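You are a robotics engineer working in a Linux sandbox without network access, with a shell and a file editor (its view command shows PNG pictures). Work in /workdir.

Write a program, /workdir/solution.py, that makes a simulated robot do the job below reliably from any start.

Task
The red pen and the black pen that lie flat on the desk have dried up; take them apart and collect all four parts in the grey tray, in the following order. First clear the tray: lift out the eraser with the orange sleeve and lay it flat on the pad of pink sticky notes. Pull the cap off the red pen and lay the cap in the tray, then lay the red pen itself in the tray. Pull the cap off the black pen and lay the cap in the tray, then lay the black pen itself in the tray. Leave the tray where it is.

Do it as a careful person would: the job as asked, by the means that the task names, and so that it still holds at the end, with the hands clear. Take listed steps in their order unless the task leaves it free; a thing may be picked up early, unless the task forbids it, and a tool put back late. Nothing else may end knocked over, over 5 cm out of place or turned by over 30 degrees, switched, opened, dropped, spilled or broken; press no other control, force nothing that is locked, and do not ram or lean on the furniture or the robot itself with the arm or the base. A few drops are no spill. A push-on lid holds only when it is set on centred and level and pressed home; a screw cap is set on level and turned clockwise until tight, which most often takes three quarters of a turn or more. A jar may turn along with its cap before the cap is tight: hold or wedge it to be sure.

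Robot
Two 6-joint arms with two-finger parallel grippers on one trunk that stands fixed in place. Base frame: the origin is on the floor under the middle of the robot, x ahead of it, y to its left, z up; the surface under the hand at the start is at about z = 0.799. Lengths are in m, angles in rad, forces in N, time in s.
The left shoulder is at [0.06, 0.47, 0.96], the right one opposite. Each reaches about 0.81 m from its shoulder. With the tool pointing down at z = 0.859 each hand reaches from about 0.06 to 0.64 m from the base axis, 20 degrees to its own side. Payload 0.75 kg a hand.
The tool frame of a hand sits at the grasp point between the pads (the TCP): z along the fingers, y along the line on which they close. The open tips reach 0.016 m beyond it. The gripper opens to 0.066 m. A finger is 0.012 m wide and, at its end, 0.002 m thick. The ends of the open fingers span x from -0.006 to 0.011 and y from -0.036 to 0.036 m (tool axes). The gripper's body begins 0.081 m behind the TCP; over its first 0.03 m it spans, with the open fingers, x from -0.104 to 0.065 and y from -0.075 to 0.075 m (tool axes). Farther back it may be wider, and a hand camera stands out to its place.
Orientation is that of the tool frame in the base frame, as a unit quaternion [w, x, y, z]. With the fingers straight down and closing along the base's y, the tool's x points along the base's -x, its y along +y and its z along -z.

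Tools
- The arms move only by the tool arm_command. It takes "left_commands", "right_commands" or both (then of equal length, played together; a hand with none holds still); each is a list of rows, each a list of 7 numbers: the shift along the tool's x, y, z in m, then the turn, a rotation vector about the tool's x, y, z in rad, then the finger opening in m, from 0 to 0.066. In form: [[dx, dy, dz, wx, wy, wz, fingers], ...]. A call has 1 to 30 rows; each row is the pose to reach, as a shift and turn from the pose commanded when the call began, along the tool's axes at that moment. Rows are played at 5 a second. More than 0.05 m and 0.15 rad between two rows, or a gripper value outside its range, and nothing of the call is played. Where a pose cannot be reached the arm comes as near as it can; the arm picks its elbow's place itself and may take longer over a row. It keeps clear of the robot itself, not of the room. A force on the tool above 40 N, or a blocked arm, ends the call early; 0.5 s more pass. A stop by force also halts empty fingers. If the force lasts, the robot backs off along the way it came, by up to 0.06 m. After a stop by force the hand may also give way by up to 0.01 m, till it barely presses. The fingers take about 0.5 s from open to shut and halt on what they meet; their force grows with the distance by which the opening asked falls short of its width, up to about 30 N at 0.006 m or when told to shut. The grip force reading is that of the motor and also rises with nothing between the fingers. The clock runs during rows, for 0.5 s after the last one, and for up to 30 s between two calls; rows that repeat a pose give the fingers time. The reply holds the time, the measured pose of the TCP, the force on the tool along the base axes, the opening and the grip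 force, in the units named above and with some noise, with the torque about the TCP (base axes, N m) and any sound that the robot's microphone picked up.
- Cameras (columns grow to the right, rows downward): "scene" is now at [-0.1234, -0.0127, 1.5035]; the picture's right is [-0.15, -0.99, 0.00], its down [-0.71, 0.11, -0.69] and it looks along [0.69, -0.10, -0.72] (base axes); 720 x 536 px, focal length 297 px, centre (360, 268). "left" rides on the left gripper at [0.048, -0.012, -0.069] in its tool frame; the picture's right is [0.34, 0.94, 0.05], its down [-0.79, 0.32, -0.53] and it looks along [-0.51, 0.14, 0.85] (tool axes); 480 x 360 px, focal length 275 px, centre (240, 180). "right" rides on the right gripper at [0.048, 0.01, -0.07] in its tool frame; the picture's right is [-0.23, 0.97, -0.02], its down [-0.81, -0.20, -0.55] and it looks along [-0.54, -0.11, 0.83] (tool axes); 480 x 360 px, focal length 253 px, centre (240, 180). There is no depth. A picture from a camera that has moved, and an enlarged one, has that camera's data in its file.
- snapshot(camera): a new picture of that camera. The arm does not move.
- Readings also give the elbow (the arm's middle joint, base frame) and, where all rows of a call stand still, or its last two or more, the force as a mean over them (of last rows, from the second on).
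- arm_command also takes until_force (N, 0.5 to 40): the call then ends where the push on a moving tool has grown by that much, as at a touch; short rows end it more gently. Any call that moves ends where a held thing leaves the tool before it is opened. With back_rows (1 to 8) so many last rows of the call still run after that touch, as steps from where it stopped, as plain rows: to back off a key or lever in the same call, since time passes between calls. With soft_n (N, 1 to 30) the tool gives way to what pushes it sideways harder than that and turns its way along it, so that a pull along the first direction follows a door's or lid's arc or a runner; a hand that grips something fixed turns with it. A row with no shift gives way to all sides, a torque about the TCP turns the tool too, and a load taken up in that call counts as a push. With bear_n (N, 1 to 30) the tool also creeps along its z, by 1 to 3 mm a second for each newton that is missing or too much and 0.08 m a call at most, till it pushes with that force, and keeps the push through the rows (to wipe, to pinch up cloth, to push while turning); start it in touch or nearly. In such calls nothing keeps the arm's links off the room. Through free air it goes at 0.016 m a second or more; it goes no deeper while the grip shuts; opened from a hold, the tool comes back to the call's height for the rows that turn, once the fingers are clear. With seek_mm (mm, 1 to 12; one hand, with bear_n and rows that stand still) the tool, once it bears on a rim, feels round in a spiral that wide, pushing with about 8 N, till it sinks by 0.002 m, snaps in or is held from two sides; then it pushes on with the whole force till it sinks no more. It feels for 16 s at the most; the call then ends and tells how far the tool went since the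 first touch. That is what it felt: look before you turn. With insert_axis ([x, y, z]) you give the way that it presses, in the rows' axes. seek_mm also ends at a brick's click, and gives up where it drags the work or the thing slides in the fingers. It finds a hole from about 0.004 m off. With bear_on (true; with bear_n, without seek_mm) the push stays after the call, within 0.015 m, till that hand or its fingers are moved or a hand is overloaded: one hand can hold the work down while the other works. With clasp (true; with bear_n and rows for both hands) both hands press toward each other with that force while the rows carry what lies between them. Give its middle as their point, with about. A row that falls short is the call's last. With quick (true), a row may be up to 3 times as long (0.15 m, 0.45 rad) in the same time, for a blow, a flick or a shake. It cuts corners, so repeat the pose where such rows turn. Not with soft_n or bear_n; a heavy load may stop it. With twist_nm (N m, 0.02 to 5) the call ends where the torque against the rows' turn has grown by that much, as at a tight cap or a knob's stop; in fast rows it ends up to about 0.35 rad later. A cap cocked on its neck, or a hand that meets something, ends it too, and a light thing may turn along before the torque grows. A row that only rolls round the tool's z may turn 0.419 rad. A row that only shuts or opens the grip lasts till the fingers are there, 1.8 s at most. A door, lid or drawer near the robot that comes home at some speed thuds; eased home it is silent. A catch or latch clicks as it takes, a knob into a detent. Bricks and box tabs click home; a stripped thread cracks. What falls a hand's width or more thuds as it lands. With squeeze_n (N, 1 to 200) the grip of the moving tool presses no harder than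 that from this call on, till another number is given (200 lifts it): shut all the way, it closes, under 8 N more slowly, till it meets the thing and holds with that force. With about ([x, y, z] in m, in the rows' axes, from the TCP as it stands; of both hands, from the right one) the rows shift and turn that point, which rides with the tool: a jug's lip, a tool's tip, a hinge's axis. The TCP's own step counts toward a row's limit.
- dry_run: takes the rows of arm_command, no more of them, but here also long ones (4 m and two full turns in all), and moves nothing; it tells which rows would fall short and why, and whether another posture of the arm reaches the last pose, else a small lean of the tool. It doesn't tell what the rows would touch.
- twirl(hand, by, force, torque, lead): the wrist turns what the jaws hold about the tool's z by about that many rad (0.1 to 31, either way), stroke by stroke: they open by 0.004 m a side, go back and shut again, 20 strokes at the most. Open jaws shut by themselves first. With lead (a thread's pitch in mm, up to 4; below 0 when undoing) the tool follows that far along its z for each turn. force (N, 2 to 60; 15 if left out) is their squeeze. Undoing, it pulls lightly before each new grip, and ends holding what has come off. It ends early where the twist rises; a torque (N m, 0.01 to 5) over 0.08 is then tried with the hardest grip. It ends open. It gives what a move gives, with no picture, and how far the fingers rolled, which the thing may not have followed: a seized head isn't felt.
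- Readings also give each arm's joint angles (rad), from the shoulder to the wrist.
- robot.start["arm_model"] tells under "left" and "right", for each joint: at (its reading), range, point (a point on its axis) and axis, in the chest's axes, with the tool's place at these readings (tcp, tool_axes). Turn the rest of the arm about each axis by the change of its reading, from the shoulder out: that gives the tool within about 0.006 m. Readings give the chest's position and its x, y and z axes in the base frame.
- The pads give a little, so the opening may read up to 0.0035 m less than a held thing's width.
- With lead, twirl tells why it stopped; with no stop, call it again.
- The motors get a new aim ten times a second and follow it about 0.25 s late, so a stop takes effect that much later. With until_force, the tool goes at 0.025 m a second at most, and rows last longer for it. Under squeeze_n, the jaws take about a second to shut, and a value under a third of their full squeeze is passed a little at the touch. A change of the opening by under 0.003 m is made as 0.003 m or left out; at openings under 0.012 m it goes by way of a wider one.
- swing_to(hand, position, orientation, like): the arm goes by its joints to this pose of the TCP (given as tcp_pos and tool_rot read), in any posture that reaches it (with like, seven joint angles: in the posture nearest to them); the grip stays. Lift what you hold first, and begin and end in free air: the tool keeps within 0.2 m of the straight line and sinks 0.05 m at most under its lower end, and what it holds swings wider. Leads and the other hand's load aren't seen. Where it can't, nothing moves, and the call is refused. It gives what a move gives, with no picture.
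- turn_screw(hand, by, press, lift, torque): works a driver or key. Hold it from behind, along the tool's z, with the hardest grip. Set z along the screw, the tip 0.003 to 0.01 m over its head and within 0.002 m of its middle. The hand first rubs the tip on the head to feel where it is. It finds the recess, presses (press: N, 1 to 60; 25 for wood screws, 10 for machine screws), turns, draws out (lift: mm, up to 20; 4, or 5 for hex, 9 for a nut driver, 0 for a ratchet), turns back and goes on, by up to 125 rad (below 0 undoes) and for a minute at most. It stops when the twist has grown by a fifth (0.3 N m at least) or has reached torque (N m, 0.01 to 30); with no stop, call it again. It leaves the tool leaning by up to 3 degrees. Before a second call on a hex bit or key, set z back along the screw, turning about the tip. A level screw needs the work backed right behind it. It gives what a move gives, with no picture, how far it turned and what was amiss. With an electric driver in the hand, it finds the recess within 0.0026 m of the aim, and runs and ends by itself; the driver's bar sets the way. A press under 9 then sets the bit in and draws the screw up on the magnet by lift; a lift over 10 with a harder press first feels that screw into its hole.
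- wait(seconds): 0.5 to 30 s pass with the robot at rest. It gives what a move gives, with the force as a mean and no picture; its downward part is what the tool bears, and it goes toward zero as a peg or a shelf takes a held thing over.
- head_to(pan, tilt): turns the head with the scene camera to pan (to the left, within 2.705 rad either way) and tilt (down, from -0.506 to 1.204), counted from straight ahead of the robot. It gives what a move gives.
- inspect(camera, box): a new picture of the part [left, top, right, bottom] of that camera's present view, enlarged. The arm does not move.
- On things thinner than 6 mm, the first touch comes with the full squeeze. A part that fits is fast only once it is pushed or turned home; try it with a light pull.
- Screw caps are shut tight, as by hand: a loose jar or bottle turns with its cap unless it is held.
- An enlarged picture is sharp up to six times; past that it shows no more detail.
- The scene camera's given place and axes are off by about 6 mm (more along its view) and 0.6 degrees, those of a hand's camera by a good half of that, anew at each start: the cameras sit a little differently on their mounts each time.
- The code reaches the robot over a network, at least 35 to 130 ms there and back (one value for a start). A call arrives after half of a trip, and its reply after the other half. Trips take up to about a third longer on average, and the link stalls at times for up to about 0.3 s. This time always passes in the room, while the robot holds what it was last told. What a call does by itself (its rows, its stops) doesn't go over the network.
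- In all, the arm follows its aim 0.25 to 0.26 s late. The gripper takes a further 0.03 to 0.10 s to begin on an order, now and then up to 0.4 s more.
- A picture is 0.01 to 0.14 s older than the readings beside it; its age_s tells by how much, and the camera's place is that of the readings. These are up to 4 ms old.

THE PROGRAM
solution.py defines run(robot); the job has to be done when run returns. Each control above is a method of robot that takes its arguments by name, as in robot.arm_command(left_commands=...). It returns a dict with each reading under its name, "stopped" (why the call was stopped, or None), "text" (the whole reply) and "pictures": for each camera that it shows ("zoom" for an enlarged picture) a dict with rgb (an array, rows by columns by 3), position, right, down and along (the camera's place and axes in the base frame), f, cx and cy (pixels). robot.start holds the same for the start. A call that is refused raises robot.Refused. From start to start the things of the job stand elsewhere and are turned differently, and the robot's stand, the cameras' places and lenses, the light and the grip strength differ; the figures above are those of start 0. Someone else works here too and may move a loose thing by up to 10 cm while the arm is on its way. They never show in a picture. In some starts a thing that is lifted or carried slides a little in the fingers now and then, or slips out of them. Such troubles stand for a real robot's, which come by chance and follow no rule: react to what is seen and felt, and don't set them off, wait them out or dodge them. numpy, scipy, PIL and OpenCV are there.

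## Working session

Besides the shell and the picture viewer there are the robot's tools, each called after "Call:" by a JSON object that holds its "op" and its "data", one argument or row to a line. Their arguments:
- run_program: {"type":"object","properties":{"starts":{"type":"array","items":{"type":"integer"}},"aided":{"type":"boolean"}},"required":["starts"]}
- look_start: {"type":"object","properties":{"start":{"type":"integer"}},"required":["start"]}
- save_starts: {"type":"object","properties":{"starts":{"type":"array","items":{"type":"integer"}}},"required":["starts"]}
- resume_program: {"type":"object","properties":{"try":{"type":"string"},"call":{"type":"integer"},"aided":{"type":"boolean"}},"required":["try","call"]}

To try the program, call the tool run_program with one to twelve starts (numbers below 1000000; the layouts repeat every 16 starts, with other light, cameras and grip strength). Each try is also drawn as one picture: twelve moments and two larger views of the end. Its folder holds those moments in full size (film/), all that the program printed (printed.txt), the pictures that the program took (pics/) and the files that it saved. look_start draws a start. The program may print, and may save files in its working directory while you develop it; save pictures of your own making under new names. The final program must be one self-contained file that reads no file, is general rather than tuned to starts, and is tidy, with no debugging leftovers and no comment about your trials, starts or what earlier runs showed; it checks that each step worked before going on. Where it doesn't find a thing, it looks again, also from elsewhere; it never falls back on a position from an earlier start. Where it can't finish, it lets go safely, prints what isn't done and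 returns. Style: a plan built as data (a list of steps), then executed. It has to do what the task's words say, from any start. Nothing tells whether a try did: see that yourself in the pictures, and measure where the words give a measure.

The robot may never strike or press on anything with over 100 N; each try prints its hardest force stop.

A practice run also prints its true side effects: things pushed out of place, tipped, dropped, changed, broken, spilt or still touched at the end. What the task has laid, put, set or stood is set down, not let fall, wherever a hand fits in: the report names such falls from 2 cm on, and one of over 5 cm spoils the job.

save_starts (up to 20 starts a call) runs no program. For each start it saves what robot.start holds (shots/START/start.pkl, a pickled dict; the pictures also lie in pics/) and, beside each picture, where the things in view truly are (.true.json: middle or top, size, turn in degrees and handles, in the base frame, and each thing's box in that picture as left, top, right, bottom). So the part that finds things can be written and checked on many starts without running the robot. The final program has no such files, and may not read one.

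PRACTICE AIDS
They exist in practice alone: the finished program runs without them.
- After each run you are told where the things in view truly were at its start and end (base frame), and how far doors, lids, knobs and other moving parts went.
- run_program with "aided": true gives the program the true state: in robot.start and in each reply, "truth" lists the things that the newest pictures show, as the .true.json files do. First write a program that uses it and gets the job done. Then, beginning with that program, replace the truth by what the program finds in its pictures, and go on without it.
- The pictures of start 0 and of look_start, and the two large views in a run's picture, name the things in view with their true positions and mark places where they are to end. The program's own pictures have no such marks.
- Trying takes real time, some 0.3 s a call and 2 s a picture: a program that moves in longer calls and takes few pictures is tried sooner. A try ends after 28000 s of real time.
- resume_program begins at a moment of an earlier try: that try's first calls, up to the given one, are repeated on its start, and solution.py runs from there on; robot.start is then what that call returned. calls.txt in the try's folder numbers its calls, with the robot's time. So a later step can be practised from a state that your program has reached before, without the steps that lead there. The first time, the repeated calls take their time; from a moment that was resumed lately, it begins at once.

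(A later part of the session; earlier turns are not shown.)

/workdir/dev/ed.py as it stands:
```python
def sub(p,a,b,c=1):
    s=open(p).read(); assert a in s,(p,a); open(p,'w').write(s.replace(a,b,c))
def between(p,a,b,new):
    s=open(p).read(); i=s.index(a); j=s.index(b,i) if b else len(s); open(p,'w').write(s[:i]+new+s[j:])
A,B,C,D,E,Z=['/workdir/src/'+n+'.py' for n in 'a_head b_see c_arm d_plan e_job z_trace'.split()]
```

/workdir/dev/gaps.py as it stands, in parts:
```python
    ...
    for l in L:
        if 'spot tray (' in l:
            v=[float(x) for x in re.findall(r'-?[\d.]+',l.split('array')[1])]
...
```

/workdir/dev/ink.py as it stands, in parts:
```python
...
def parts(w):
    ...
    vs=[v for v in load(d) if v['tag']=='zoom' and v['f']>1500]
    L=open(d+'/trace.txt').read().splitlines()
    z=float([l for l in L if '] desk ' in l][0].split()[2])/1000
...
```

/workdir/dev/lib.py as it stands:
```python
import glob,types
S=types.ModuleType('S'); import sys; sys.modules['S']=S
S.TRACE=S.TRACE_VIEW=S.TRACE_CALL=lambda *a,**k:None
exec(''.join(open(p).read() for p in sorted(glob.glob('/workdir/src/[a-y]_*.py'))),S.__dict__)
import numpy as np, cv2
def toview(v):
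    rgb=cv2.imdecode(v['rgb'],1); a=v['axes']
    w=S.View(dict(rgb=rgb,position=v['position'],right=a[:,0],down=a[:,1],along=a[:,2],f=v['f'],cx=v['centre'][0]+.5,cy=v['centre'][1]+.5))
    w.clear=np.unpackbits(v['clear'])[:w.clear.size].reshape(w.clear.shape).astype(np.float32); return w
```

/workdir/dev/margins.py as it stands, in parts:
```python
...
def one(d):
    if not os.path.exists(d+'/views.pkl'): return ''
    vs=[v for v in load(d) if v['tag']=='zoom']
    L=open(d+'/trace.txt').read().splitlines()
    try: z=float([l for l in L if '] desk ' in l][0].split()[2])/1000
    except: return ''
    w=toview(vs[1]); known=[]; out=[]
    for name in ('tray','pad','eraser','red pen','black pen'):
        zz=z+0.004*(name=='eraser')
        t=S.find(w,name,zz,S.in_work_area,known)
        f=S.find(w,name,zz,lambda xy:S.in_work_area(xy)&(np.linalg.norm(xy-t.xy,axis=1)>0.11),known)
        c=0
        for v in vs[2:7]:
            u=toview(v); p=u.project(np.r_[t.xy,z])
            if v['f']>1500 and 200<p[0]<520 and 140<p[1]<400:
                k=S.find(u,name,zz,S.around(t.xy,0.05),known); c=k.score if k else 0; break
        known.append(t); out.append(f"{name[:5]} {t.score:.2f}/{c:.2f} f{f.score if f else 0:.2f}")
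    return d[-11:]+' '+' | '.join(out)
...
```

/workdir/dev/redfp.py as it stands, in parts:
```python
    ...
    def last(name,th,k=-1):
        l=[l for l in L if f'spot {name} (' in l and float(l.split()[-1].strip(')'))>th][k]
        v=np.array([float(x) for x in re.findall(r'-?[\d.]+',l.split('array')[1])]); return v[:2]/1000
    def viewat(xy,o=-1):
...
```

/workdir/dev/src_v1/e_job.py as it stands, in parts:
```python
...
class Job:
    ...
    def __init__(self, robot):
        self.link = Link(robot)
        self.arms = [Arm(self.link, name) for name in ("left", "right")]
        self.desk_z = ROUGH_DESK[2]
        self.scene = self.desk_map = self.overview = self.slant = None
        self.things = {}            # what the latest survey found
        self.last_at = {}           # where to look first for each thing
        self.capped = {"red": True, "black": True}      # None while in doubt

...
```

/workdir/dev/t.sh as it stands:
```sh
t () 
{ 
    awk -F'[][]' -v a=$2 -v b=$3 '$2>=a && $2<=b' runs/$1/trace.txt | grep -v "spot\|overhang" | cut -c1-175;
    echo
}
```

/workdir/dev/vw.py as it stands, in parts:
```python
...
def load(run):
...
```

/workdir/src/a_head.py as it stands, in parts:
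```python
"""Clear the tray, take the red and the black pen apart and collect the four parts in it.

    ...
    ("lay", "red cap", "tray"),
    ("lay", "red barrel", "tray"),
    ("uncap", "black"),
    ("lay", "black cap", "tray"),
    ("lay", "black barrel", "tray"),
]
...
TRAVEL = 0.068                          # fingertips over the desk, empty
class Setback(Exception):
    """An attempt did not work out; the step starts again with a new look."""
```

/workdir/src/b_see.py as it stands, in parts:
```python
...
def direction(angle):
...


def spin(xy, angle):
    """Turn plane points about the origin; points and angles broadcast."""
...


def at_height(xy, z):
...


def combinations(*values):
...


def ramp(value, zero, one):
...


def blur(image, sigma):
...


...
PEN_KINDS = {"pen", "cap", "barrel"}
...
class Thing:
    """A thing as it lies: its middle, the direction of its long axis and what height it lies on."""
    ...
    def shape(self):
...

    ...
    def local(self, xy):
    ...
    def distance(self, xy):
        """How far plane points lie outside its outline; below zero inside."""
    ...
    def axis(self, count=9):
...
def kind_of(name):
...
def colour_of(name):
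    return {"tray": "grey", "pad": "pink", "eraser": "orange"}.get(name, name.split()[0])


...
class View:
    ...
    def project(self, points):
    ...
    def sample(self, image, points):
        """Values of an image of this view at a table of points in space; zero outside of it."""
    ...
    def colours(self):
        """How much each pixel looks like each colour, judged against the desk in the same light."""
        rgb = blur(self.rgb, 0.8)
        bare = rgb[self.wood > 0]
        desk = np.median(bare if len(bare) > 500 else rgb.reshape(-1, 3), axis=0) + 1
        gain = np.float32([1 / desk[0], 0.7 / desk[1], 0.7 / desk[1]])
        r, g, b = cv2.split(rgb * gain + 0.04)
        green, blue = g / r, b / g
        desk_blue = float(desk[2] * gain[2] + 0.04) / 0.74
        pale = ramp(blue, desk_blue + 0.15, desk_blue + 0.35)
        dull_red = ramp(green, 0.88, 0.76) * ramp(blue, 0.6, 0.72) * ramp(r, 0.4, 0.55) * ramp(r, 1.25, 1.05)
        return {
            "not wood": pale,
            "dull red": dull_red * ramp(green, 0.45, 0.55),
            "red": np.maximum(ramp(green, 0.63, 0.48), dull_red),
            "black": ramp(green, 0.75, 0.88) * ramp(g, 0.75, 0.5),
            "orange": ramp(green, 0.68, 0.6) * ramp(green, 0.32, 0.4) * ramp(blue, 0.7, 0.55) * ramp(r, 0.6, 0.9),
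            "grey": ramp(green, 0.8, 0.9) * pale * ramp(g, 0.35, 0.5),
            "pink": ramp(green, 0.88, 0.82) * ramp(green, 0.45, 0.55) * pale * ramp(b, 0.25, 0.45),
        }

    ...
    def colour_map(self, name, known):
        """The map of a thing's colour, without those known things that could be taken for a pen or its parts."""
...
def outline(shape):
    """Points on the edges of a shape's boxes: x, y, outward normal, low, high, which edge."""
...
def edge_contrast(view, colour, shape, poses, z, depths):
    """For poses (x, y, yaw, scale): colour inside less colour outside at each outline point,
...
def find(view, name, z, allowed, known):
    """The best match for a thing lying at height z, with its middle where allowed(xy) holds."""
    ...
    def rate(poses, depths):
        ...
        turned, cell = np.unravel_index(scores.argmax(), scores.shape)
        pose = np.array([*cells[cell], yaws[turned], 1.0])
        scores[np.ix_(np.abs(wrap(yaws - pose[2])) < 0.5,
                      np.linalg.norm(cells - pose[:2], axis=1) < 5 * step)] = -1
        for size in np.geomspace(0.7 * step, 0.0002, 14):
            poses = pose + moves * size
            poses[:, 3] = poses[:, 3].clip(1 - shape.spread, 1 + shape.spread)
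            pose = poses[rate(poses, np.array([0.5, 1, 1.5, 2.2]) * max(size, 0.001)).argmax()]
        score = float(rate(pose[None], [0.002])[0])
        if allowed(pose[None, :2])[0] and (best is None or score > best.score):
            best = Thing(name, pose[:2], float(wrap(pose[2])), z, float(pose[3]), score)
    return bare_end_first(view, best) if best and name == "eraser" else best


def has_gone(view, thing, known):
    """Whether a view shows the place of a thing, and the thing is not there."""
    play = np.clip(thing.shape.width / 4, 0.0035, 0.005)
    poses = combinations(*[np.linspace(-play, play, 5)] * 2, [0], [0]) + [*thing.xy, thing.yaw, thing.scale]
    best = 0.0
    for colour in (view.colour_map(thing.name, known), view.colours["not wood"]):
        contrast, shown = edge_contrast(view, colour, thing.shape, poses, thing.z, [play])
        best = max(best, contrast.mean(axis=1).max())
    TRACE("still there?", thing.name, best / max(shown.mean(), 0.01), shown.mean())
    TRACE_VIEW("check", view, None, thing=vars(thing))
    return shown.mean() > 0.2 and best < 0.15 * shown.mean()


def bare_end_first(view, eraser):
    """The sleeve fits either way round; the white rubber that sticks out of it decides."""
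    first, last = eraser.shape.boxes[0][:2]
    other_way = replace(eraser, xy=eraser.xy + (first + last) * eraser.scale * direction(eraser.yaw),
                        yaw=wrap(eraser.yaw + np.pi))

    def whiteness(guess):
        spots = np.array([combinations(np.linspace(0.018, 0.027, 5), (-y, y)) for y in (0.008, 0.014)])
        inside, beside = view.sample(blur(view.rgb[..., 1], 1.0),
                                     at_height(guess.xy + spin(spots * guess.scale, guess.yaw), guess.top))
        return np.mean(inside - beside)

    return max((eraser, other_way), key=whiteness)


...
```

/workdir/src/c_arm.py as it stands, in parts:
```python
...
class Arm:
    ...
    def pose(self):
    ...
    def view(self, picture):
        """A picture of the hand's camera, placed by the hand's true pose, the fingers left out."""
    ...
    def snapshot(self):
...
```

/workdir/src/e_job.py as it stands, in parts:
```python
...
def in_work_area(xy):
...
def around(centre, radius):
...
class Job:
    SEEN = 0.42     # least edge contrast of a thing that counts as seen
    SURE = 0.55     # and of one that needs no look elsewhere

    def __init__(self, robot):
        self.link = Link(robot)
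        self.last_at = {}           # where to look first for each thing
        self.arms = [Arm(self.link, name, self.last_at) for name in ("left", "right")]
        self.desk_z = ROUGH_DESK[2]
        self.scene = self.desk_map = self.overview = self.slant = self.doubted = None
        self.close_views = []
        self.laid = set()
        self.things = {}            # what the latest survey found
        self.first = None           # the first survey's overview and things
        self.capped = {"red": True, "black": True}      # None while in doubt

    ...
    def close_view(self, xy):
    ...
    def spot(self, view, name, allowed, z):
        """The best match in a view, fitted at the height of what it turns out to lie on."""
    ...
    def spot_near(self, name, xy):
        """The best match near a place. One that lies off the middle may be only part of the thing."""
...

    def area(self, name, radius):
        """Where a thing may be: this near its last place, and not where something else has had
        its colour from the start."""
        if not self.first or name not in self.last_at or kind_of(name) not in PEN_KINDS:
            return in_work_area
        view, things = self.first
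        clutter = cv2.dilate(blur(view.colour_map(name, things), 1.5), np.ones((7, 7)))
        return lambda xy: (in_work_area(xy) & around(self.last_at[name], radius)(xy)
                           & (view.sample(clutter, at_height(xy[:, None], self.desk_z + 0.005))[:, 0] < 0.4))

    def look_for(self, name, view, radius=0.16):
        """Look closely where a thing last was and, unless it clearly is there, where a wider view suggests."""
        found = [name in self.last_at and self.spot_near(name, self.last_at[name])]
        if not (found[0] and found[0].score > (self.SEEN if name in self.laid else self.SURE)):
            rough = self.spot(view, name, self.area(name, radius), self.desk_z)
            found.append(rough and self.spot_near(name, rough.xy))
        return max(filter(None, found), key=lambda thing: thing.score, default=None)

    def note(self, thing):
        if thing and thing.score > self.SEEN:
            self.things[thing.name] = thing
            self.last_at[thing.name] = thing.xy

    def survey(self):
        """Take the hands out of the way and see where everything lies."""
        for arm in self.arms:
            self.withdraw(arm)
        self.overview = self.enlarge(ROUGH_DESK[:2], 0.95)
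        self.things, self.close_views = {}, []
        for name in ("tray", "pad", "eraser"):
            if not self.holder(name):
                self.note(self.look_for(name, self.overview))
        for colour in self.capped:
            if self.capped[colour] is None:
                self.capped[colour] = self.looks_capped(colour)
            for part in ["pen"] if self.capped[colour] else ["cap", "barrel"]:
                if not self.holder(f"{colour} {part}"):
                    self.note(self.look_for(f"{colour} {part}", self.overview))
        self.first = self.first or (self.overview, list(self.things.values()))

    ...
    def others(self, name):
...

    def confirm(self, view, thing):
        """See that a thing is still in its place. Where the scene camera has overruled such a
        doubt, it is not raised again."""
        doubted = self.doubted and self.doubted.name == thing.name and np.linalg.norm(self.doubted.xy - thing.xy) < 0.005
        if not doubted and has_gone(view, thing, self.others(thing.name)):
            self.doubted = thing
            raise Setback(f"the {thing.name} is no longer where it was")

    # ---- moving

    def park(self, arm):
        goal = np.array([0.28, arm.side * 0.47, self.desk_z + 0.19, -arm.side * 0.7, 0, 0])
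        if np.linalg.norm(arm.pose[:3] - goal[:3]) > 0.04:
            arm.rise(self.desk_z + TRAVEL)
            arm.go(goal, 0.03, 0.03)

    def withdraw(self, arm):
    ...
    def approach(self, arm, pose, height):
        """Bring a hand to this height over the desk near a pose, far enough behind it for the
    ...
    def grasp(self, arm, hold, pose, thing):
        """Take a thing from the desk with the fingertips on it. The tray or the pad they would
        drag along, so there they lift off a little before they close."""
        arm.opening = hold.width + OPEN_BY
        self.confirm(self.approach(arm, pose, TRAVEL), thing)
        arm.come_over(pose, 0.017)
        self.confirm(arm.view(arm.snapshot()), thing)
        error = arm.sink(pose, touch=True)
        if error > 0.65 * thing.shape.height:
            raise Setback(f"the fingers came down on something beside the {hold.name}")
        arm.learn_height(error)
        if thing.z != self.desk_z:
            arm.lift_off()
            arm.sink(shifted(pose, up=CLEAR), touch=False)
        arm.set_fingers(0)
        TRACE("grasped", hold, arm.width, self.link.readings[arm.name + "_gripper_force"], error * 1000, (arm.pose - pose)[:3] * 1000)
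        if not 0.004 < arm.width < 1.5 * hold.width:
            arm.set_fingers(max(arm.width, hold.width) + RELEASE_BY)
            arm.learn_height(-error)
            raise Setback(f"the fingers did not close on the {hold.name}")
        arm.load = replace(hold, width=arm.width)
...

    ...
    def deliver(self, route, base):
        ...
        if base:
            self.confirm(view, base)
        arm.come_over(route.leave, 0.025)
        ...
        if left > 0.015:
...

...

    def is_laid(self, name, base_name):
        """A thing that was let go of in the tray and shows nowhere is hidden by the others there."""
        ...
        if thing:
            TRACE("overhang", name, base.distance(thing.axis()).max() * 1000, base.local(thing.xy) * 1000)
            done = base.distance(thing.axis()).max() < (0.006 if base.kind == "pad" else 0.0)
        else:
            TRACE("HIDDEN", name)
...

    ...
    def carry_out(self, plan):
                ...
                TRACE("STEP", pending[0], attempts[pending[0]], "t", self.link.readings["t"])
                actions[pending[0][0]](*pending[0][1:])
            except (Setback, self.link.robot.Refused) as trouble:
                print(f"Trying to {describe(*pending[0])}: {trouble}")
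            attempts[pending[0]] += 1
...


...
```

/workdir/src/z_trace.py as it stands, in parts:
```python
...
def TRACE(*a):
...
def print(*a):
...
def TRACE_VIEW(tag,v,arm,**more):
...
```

View /workdir/pics/v.png

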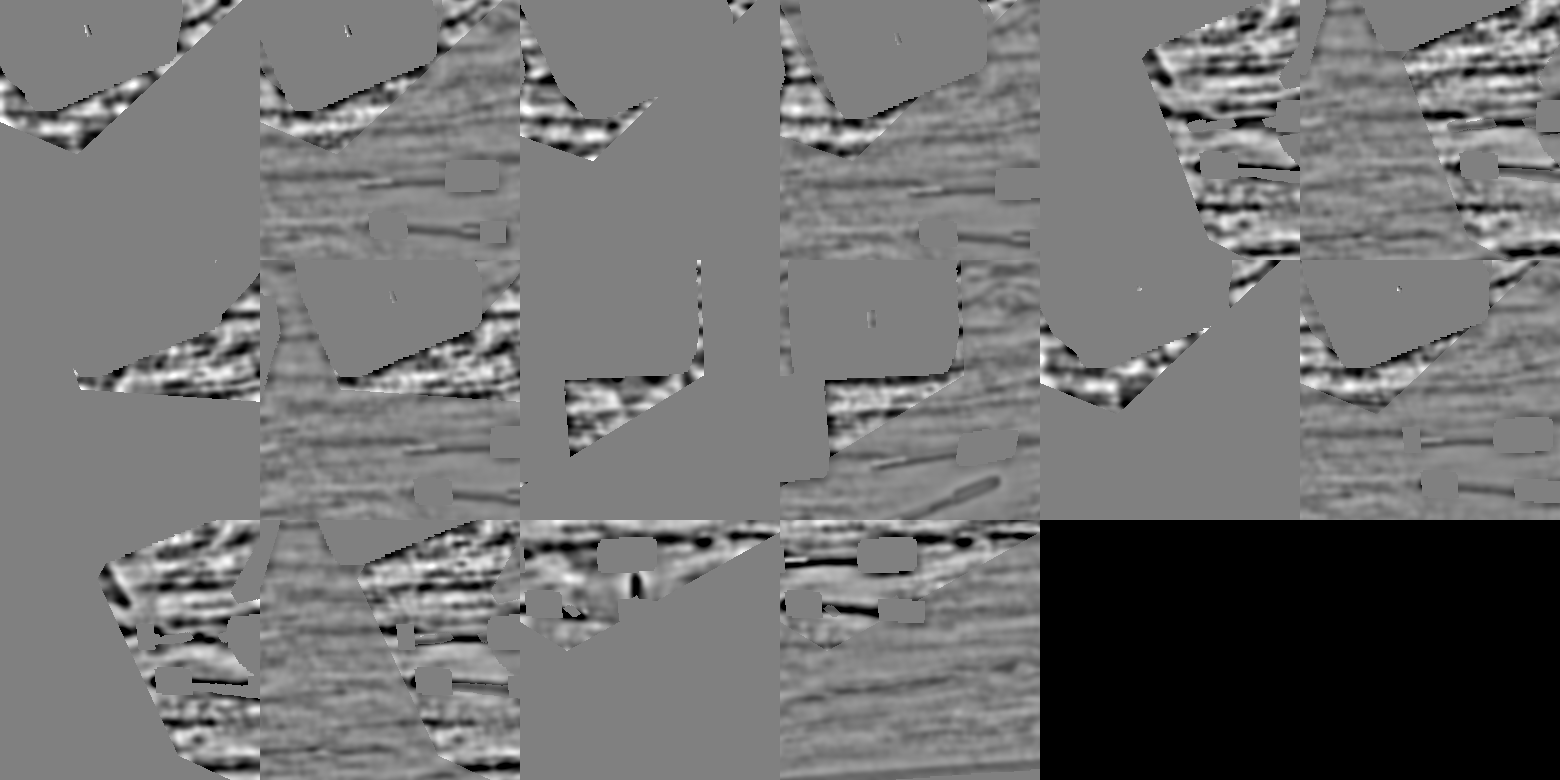

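```bash
cd /workdir && PYTHONPATH=dev python3 - <<'EOF'
from ed import *
between(B,'def has_gone(','def bare_end_first','''def displacement(view, thing, known, heading):
    """By how much a view shows a thing off its place, across a heading; None if it is not there."""
    shifts = spin(combinations((0, -0.004, 0.004), np.arange(-0.016, 0.0161, 0.0005)), heading)
    poses = np.column_stack([thing.xy + shifts, np.tile([thing.yaw, thing.scale], (len(shifts), 1))])
    scores = 0
    for colour in (view.colour_map(thing.name, known), view.colours["not wood"]):
        contrast, shown = edge_contrast(view, colour, thing.shape, poses, thing.z, (0.0015, 0.003, 0.004))
        scores = np.maximum(scores, contrast.mean(axis=1) / np.maximum(shown.mean(axis=1), 0.2))
    side = direction(heading + np.pi / 2)
    TRACE("still there?", thing.name, scores.max(), shown.mean(), spin(shifts[scores.argmax()], -heading) * 1000)
    TRACE_VIEW("check", view, None, thing=vars(thing))
    return side * (shifts[scores.argmax()] @ side) if scores.max() > 0.3 else None


''')
EOF
cat > dev/side.py <<'EOF'
import sys,glob,re; sys.path[:0]=['/workdir/dev']
from lib import *; from vw import *
for d in sorted(sum([glob.glob('/workdir/runs/'+a+'*') for a in sys.argv[1:]],[])):
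    s=''; last=None
    for v in load(d):
        if v['tag'] in('left','right'): head=v['pose'][3]; last=None
        if v['tag']!='check': continue
        w=toview(v); th=S.Thing(**v['thing']); out=[]
        S.TRACE=lambda *a:out.append(a[2:])
        S.displacement(w,th,[],head); o=out[0]
        s+=(',' if last else ' '+''.join(x[0] for x in th.name.split())+':')+f'{o[2][1]:g}'+(f'({o[0]:.2f}@{v["n"]})' if o[0]<0.45 else ''); last=1
    print(d[-2:],s)
EOF
python3 dev/side.py 019 020
```

```text
17  e:-1,-2 p:1 rp:1.38778e-14,1.38778e-14 rp:-2,-1.5 t:1 rb:1.38778e-14,1.38778e-14 t:-0.5 bp:-0.5,-1 bp:1,1.38778e-14 t:1.38778e-14 bb:0.5,1 t:1
26  e:-0.5,-0.5 e:0.5,-0.5 p:1.38778e-14 rp:-0.5,1.38642e-14 rp:0.5,0.5 t:0.5 rb:0.5,1.38778e-14 t:-1 bp:0.5,1 bp:1.39862e-14,-1.5 t:0.5 bb:1.38778e-14,1.38778e-14 t:-1
28  e:0.5,0.5(0.29@24) p:0.5 rp:1,2.5 rp:1,1 rc:2,-1 t:0.5 rb:0.5,-1 t:0.5 bp:-0.5,-1.5 bp:1.3932e-14,0.5 bc:1.39049e-14,-2.5 t:0.5 bb:0.5,-0.5 t:1.38778e-14
30  e:-1,-3.5 p:-1.5 rp:1.39049e-14,4 rp:6,6 rc:-0.5,-0.5 t:1 rb:-16(0.00@182) rb:1,2 rb:1,3 t:1 bp:-0.5,1 bp:3.5,4 bc:0.5,-0.5 t:1 bb:-0.5,1 t:1
31  e:1.38778e-14,1 e:-0.5,1.38778e-14 p:1 rp:-0.5,-2 rp:-1.5,-1.5 rp:1.5,2.5 t:1.38778e-14 rb:0.5,2 t:1.38778e-14 bp:0.5,0.5 bp:-0.5,-1 bp:0.5,1 t:1 bb:-14(0.00@339) bb:1.38778e-14,-0.5 t:1.38778e-14
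33  e:-1,1.38778e-14(0.42@24) p:1 rp:-0.5,0.5 rp:-1.5,-0.5 t:1 rb:1.38778e-14,0.5 t:1.38778e-14 bp:0.5,1.38778e-14 bp:-4.5,-5 t:1.38778e-14 bb:1.38778e-14,1.39862e-14 t:0.5
32  e:0.5,1 p:0.5 rp:0.5,1.38778e-14 rp:0.5,-1 rp:1.38778e-14,-1 t:1.38778e-14 rb:1,1 t:0.5 bp:-0.5,-0.5 bp:-0.5,-1 t:-0.5 bb:0.5,0.5 t:-0.5
36  e:0.5,-1(0.39@24) p:2 rp:1.38778e-14,-0.5 rp:-0.5,-0.5 rp:1.5,1.5 t:1.38778e-14 rb:-1,1.38846e-14 t:1.38778e-14 bp:0.5,1.5 bp:-1,1.3878e-14 bp:-0.5,1 t:1.38778e-14 bb:-0.5,0.5 t:-0.5
38  e:1.38778e-14,-1 p:1.38778e-14
41  e:-1,-0.5 p:1.38778e-14 rp:1.38778e-14,1.38778e-14 rp:0.5,-0.5 rp:-2,-2.5 t:-1.5 rb:1,0.5 t:1.38778e-14 bp:-1,-1.5 bp:1,0.5 bp:0.5,1.36609e-14 bp:3.5,4 bp:-0.5,-0.5 bp:-0.5,-0.5 bp:-2,-2.5 t:-13 bb:-1,-1 t:-0.5
46  e:-7,-10.5 e:-1,-2 p:1.38778e-14 rp:2,6.5 rp:4,4.5 rc:3.5,4 t:1.5 rb:-2,1.38778e-14 t:0.5 bp:0.5,2 bp:2,2.5 bc:1.5,2 t:-6.5 bb:1.38778e-14,2 t:0.5
50  e:1,1.39049e-14(0.43@24) p:1.5 rp:-1,-0.5 rp:1.38778e-14,1.5 rp:1,2 t:1.38778e-14 rb:-0.5,10(0.27@180) rb:-0.5,-1 t:-0.5 bp:-0.5,0.5 bp:-1,1.38778e-14 t:1 bb:1.38778e-14,0.5 t:-0.5
55  e:0.5,-1.5 p:1.38778e-14 rp:1.5(0.41@67),3(0.37@70) rp:2(0.33@84),2.5(0.36@86) rp:1.5(0.17@100),0.5 rp:1.5(0.31@117),2.5(0.33@121) rp:1.5(0.34@135),3(0.35@138) rp:1.5(0.32@153),2(0.38@155) rp:1.5(0.33@170),3(0.35@173) rp:1.5(0.31@188),4(0.37@190)
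56  e:1.38778e-14,1.38778e-14 p:-0.5 rp:1.38778e-14,2.5 rp:2.5,1.5 rc:1.38778e-14,1.39049e-14 t:-0.5 rb:0.5,0.5 t:1.38778e-14 bp:-0.5,-0.5 bp:1.38778e-14,2 bc:1.5,1 t:2.5 bb:1.37694e-14,1 t:1.38778e-14
```

```bash
cd /workdir && cat > /tmp/a.py <<'EOF'
import sys; sys.path[:0]=['/workdir/dev']; sys.argv=['x']
from lib import *; from vw import *
from ink import parts
rows=[]
for run in ('016_start15','020_start46','016_start14','020_start50','019_start28','016_start3'):
    d='/workdir/runs/'+run; w=toview([v for v in load(d) if v['tag']=='zoom'][1]); r,g,b,db=parts(w)
    z=float([l for l in open(d+'/trace.txt') if '] desk ' in l][0].split()[2])/1000
    t=S.find(w,'black pen',z,lambda xy:S.in_work_area(xy)&(xy[:,0]<0.55),[])
    f=S.find(w,'black pen',z,lambda xy:S.in_work_area(xy)&(np.linalg.norm(xy-t.xy,axis=1)>0.11),[]); print(run,f.xy,f.score)
    row=[]
    for k in (t,f):
        p=w.project(np.r_[k.xy,z]); M=np.array([[2,0,160-2*p[0]],[0,2,60-2*p[1]]])
        for im in (np.clip(w.rgb*110/np.median(w.rgb[...,0]),0,255),np.repeat(w.colours['not wood'][...,None]*255,3,2),np.repeat(w.colours['black'][...,None]*255,3,2)):
            row.append(cv2.warpAffine(im.astype(np.uint8),M,(320,120)))
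    rows.append(np.hstack(row))
cv2.imwrite('/workdir/pics/v.png',np.vstack(rows)[...,::-1])
EOF
python3 /tmp/a.py
```

```text
016_start15 [0.22 0.31] 0.20589537918567657
020_start46 [ 0.27 -0.28] 0.4664020836353302
016_start14 [ 0.27 -0.28] 0.4114883542060852
020_start50 [0.24 0.34] 0.14877456426620483
019_start28 [ 0.28 -0.32] 0.4560936987400055
016_start3 [ 0.66 -0.29] 0.14912372827529907
```

View /workdir/pics/v.png

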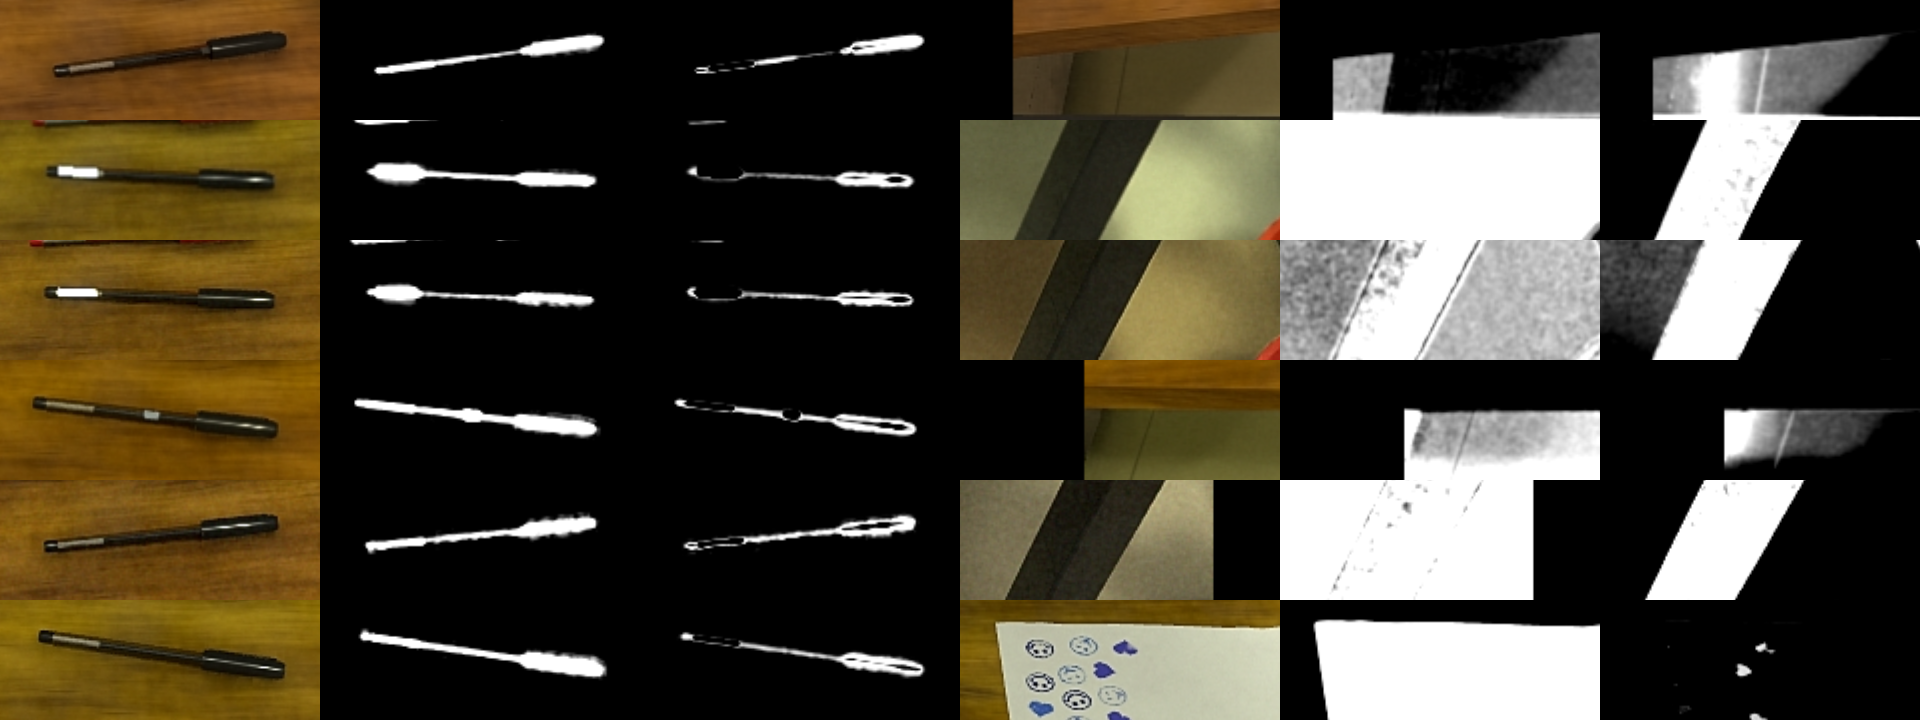

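```bash
cd /workdir && PYTHONPATH=dev python3 - <<'EOF'
from ed import *
sub(B,'''        return {
            "not wood"''','''        red = np.maximum(ramp(green, 0.63, 0.48), dull_red)
        return {
            "not wood"''')
sub(B,'"red": np.maximum(ramp(green, 0.63, 0.48), dull_red),','"red": red,')
sub(B,'"black": ramp(green, 0.75, 0.88) * ramp(g, 0.75, 0.5),','"black": ramp(green, 0.64, 0.74) * pale * ramp(g, 0.75, 0.5) * (1 - red),')
sub(B,'''        score = float(rate(pose[None], [0.002])[0])
''','''        contrast = edge_contrast(view, colour, shape, pose[None], z, [0.002])[0][0]
        lopsided = np.abs(contrast @ outline(shape)[:, 2:4]).sum() / len(contrast)
        score = float(contrast.mean() - lopsided / 2)
''')
sub(B,'if scores.max() > 0.3 else None','if scores.max() > 0.25 else None')
between(E,'    def confirm(self','    # ---- moving','''    def confirm(self, arm, view, thing):
        """See that a thing is still in its place, and correct the hand's pose sideways by it.
        Where the scene camera has overruled a doubt, it is not raised again."""
        shift = displacement(view, thing, self.others(thing.name), arm.pose[3])
        overruled = any(old.name == thing.name and np.linalg.norm(old.xy - thing.xy) < 0.004 for old in self.doubted)
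        if not overruled and (shift is None or np.linalg.norm(shift) > 0.007):
            self.doubted.append(thing)
            raise Setback(f"the {thing.name} does not show where it was")
        if shift is not None:
            arm.offset = arm.offset - at_height(shift, 0.0)

''')
sub(E,'self.overview = self.slant = self.doubted = None','self.overview = self.slant = None')
sub(E,"        self.close_views = []\n        self.laid","        self.close_views = []\n        self.doubted = []           # things that a hand's camera missed in their places\n        self.laid")
sub(E,'self.confirm(self.approach(arm, pose, TRAVEL), thing)','self.confirm(arm, self.approach(arm, pose, TRAVEL), thing)')
sub(E,'self.confirm(arm.view(arm.snapshot()), thing)','self.confirm(arm, arm.view(arm.snapshot()), thing)')
sub(E,'self.confirm(view, base)','self.confirm(arm, view, base)')
sub(E,'''                actions[pending[0][0]](*pending[0][1:])
''','''                actions[pending[0][0]](*pending[0][1:])
                self.doubted.clear()
''')
EOF
python3 dev/margins.py 016 019 020 > /tmp/m.txt; python3 - <<'EOF'
import re,numpy as np
a=np.array([[float(x) for x in re.findall(r'-?\d\.\d\d',l)] for l in open('/tmp/m.txt')]).reshape(-1,5,3)
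for i,n in enumerate('tray pad eraser red black'.split()): print(n,'wide min',np.sort(a[:,i,0])[:3],'close min',np.sort(a[:,i,1])[:3],'false max',np.sort(a[:,i,2])[-3:])
EOF
cat > dev/intray.py <<'EOF'
import sys,glob,re; sys.path[:0]=['/workdir/dev']
from lib import *; from vw import *
ims=[]
for d in sorted(sum([glob.glob('/workdir/runs/'+a+'*') for a in sys.argv[1:]],[])):
    if 'Done' not in open(d+'/printed.txt').read(): continue
    vs=[v for v in load(d) if v['tag']=='zoom' and v['f']>1500]
    L=open(d+'/trace.txt').read().splitlines()
    z=float([l for l in L if '] desk ' in l][0].split()[2])/1000
    l=[l for l in L if 'spot tray (' in l][-1]; xy=np.array([float(x) for x in re.findall(r'-?[\d.]+',l.split('array')[1])])[:2]/1000
    for v in vs[::-1]:
        w=toview(v); p=w.project(np.r_[xy,z])
        if 200<p[0]<520 and 150<p[1]<400: break
    known=[]; out=[]; im=np.clip(w.rgb*220/np.percentile(w.rgb,99),0,255).astype(np.uint8)
    for n in ('red cap','red barrel','black cap','black barrel','red cap','red barrel','black cap','black barrel'):
        f=S.find(w,n,z+0.004,S.around(xy,0.07),known); out.append(f'{f.score if f else 0:.2f}')
        if f and len(known)<4:
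            known.append(f)
            for q in w.project(S.at_height(f.axis(2),f.z+f.shape.height/2)): cv2.circle(im,tuple(q.astype(int)),4,(0,255,0),-1)
    ims.append(cv2.warpAffine(im,np.array([[.8,0,150-.8*p[0]],[0,.8,100-.8*p[1]]]),(300,180)))
    print(d[-2:],*out[:4],'| rest',*out[4:])
while len(ims)%5: ims.append(ims[0]*0)
cv2.imwrite('/workdir/pics/v.png',np.vstack([np.hstack(ims[i:i+5]) for i in range(0,len(ims),5)])[...,::-1])
EOF
python3 dev/intray.py 016 019 020
```

```text
tray wide min [0.87 0.88 0.9 ] close min [0.85 0.9  0.9 ] false max [0.25 0.25 0.26]
pad wide min [0.86 0.91 0.96] close min [0.98 0.98 0.99] false max [0.19 0.21 0.22]
eraser wide min [0.93 0.95 0.95] close min [1. 1. 1.] false max [0.33 0.47 0.47]
red wide min [0.48 0.5  0.51] close min [0.73 0.73 0.74] false max [0.4  0.4  0.42]
black wide min [0.36 0.43 0.44] close min [0.54 0.71 0.72] false max [0.24 0.25 0.25]
10 0.60 0.96 0.43 0.63 | rest 0.17 0.11 0.65 0.12
11 0.83 0.79 0.85 0.74 | rest 0.12 0.10 0.13 0.08
12 0.99 0.94 0.50 0.41 | rest 0.14 0.09 0.16 0.17
13 0.74 0.95 0.47 0.83 | rest 0.16 0.10 0.26 0.30
14 1.00 0.82 0.85 0.60 | rest 0.21 0.20 0.19 0.12
15 0.67 0.85 0.65 0.72 | rest 0.19 0.19 0.31 0.22
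t3 0.98 0.92 0.50 0.83 | rest 0.20 0.11 0.18 0.28
t9 0.69 0.88 0.71 0.84 | rest 0.16 0.19 0.18 0.18
17 0.79 0.81 0.50 0.76 | rest 0.15 0.09 0.12 0.16
26 0.86 0.94 0.73 0.78 | rest 0.13 0.08 0.17 0.06
28 1.00 0.61 0.47 0.82 | rest 0.26 0.23 0.22 0.14
30 0.99 0.79 0.61 0.61 | rest 0.23 0.26 0.24 0.16
31 0.99 0.77 0.55 0.35 | rest 0.15 0.10 0.44 0.22
33 0.99 0.95 0.46 0.84 | rest 0.13 0.09 0.30 0.37
32 0.86 0.92 0.49 0.65 | rest 0.16 0.14 0.20 0.23
36 0.60 0.88 0.51 0.67 | rest 0.20 0.22 0.25 0.20
41 1.00 0.92 0.41 0.77 | rest 0.19 0.08 0.37 0.21
46 0.99 0.80 0.53 0.53 | rest 0.20 0.24 0.12 0.10
50 0.95 0.69 0.56 0.75 | rest 0.10 0.09 0.16 0.14
56 1.00 0.80 0.47 0.29 | rest 0.16 0.09 0.45 0.27
```

View /workdir/pics/v.png

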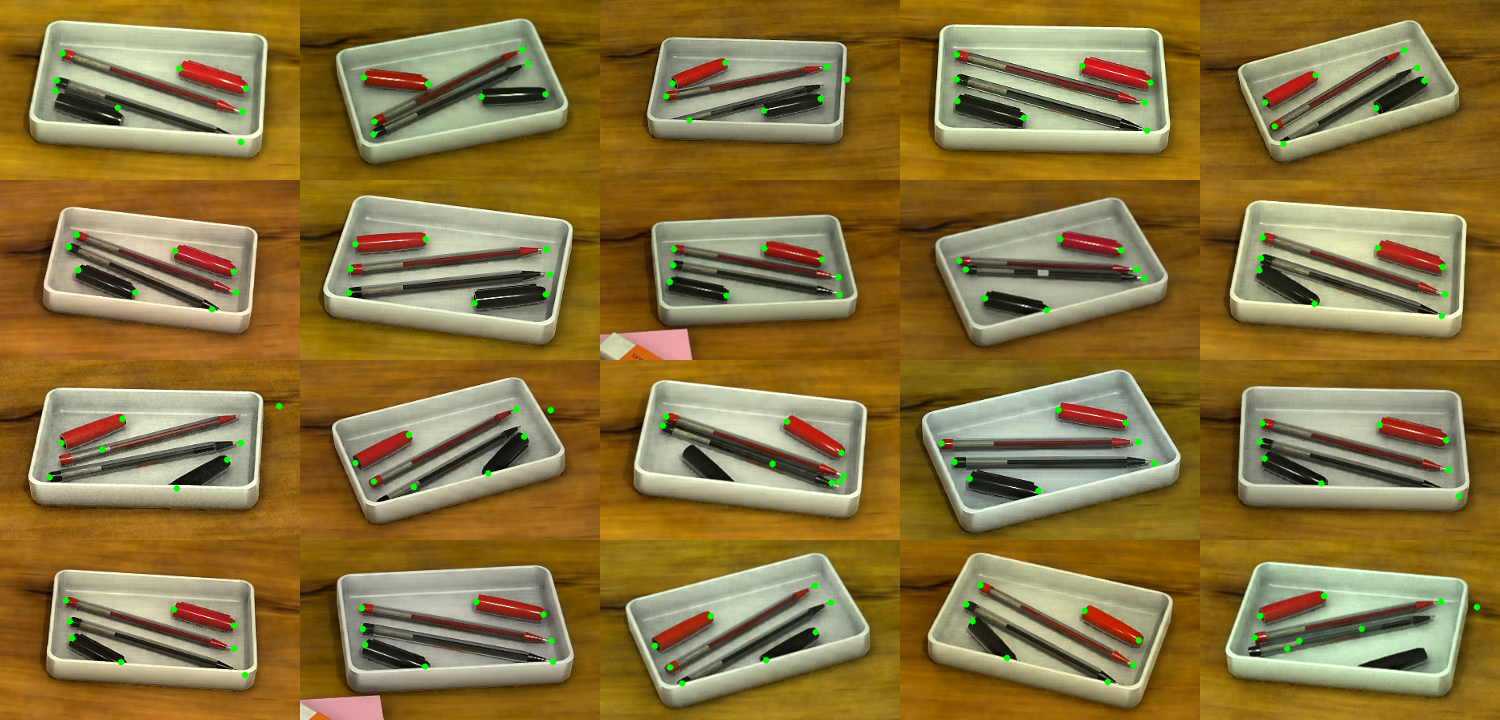

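```bash
cd /workdir && PYTHONPATH=dev python3 - <<'EOF'
from ed import *
between(E,'    def look_for(self','    def note(','''    def look_for(self, name, view, radius=0.16):
        """Look closely where a thing last was and, until it clearly shows, where a wider view suggests."""
        found = [name in self.last_at and self.spot_near(name, self.last_at[name])]
        tried = []
        while len(tried) < 3 and not (found[-1] and found[-1].score > (self.SEEN if name in self.laid else self.SURE)):
            rough = self.spot(view, name, self.area(name, radius, tried), self.desk_z)
            if not rough or rough.score < self.SEEN / 2:
                break
            tried.append(rough.xy)
            found.append(self.spot_near(name, rough.xy))
        return max(filter(None, found), key=lambda thing: thing.score, default=None)

''')
between(E,'    def area(self','    def look_for(','''    def area(self, name, radius, tried):
        """Where a thing may be, apart from places tried. A pen or a part of it stays this near its
        last place, and is not where something else has had its colour from the start."""
        def allowed(xy):
            tests = [in_work_area(xy)] + [~around(centre, 0.04)(xy) for centre in tried]
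            if clutter is not None:
                tests.append(around(self.last_at[name], radius)(xy))
                tests.append(view.sample(clutter, at_height(xy[:, None], self.desk_z + 0.005))[:, 0] < 0.4)
            return np.all(tests, axis=0)

        clutter = None
        if self.first and name in self.last_at and kind_of(name) in PEN_KINDS:
            view, things = self.first
            clutter = cv2.dilate(blur(view.colour_map(name, things), 1.5), np.ones((7, 7)))
        return allowed

''')
sub(E,'SEEN = 0.42 ','SEEN = 0.37 ')
sub(E,'SURE = 0.55 ','SURE = 0.58 ')
sub(E,'else ["cap", "barrel"]','else ["barrel", "cap"]')
sub(E,'''            TRACE("overhang", name, base.distance(thing.axis()).max() * 1000, base.local(thing.xy) * 1000)
            done = base.distance(thing.axis()).max() < (0.006 if base.kind == "pad" else 0.0)
''','''            TRACE("overhang", name, self.overhang(thing, base) * 1000, base.local(thing.xy) * 1000)
            done = self.overhang(thing, base) < (0.006 if base.kind == "pad" else 0.0)
''')
sub(E,'''    def is_laid(self''','''    def overhang(self, thing, base):
        """How far a thing sticks out over the tray or pad. Of a barrel, which fits its ink either
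        way round, only what shows its colour counts."""
        points = thing.axis(27)
        if thing.kind == "barrel":
            view = self.close_view(thing.xy)
            colour = view.sample(blur(view.colours[colour_of(thing.name)], 3), at_height(points[None], thing.z + 0.004))
            points = np.vstack([thing.xy, points[colour[0] > 0.2]])
        return base.distance(points).max()

    def is_laid(self''')
EOF
source dev/t.sh; t 020_start41 232 266 | sed 's/\[[-0-9. ]*\] err/err/' | grep -v "move\|still" ; grep -n "grasped.*black\|PRINT" runs/020_start41/trace.txt | cut -c1-170
```

```text
[232] pull 0.042 [ 419.6 -147.5  815.1] 816.082 [12.9, -21.9, -7.4] [-5.6, 7.9, -5.8]
[233] pull -0.367 [ 418.8 -149.   816.8] 817.417 [11.2, -22.3, -6.9] [-9.7, 9.3, -7.0]
[234] pull -0.208 [ 418.8 -150.2  819. ] 819.137 [11.1, -20.9, -6.8] [-11.3, 11.8, -6.1]
[235] pull -0.31 [ 419.2 -151.   821.8] 821.769 [10.0, -19.4, -7.2] [-14.0, 14.5, -4.6]
[236] pull -0.151 [ 419.  -152.2  824. ] 823.188 [9.2, -17.8, -6.3] [-17.0, 17.2, -3.9]
[237] pull -0.421 [ 418.9 -152.8  826.2] 825.528 [7.5, -16.8, -5.7] [-20.0, 19.0, -4.1]
[238] pull -0.349 [ 418.8 -153.3  827.3] 826.827 [6.5, -15.8, -4.8] [-20.5, 21.6, -3.2]
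[239] pull 0.186 [ 418.5 -153.5  828.4] 828.025 [5.9, -15.5, -5.8] [-22.7, 24.2, -1.8]
[240] pull -0.387 [ 418.5 -154.3  830.4] 830.323 [5.9, -14.4, -4.9] [-26.4, 26.6, -1.1]
[241] NOTE arm_command stopped in row 3 (right hand): the force on the tool passed its limit at 40 N (the readings are from after the stop); the commanded pose is now the meas
[241] pull -0.593 [ 419.2 -155.1  832.6] 832.733 [0.6, 1.1, 0.0] [-4.0, -0.8, 0.3]
[262] PRINT Trying to pull the cap off the black pen: the cap did not come off

239:[212] grasped Hold(name='black barrel', along=-0.039, skew=0.0, lean=0.7155849933176751, width=0.008) 0.007 32.9 0.847 [-1.3 -2.7 -0.5]
253:[226] grasped Hold(name='black cap', along=0.045, skew=3.141592653589793, lean=0.7155849933176751, width=0.012) 0.012 32.8 0.027 [-0.4  0.5  0. ]
286:[262] PRINT Trying to pull the cap off the black pen: the cap did not come off
321:[286] grasped Hold(name='black barrel', along=-0.039, skew=0.0, lean=0.7155849933176751, width=0.008) 0.007 33.3 -0.654 [-3.2 -4.2 -0.5]
335:[300] grasped Hold(name='black cap', along=0.045, skew=3.141592653589793, lean=0.7155849933176751, width=0.012) 0.012 33.2 -0.115 [-0.9  1.1 -0. ]
367:[335] PRINT Trying to pull the cap off the black pen: the cap did not come off
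401:[357] grasped Hold(name='black pen', along=0.005, skew=3.141592653589793, lean=0.5585053606381855, width=0.01179391678266669) 0.007 32.9 0.001 [-1.1  0.7 -0. ]
440:[390] grasped Hold(name='black barrel', along=-0.039, skew=0.0, lean=0.6283185307179586, width=0.008) 0.007 32.8 0.334 [ 0.8 -2.3  0. ]
454:[404] grasped Hold(name='black cap', along=0.045, skew=3.141592653589793, lean=0.6283185307179586, width=0.012) 0.012 33.3 -0.541 [1.3 2.4 0. ]
528:[462] grasped Hold(name='black barrel', along=0.0, skew=3.141592653589793, lean=0.5585053606381855, width=0.008071774582776315) 0.006 33.2 0.522 [-2.3  1.8  0.3]
558:[483] PRINT Done: the eraser lies on the pad and the four parts lie in the tray.
```

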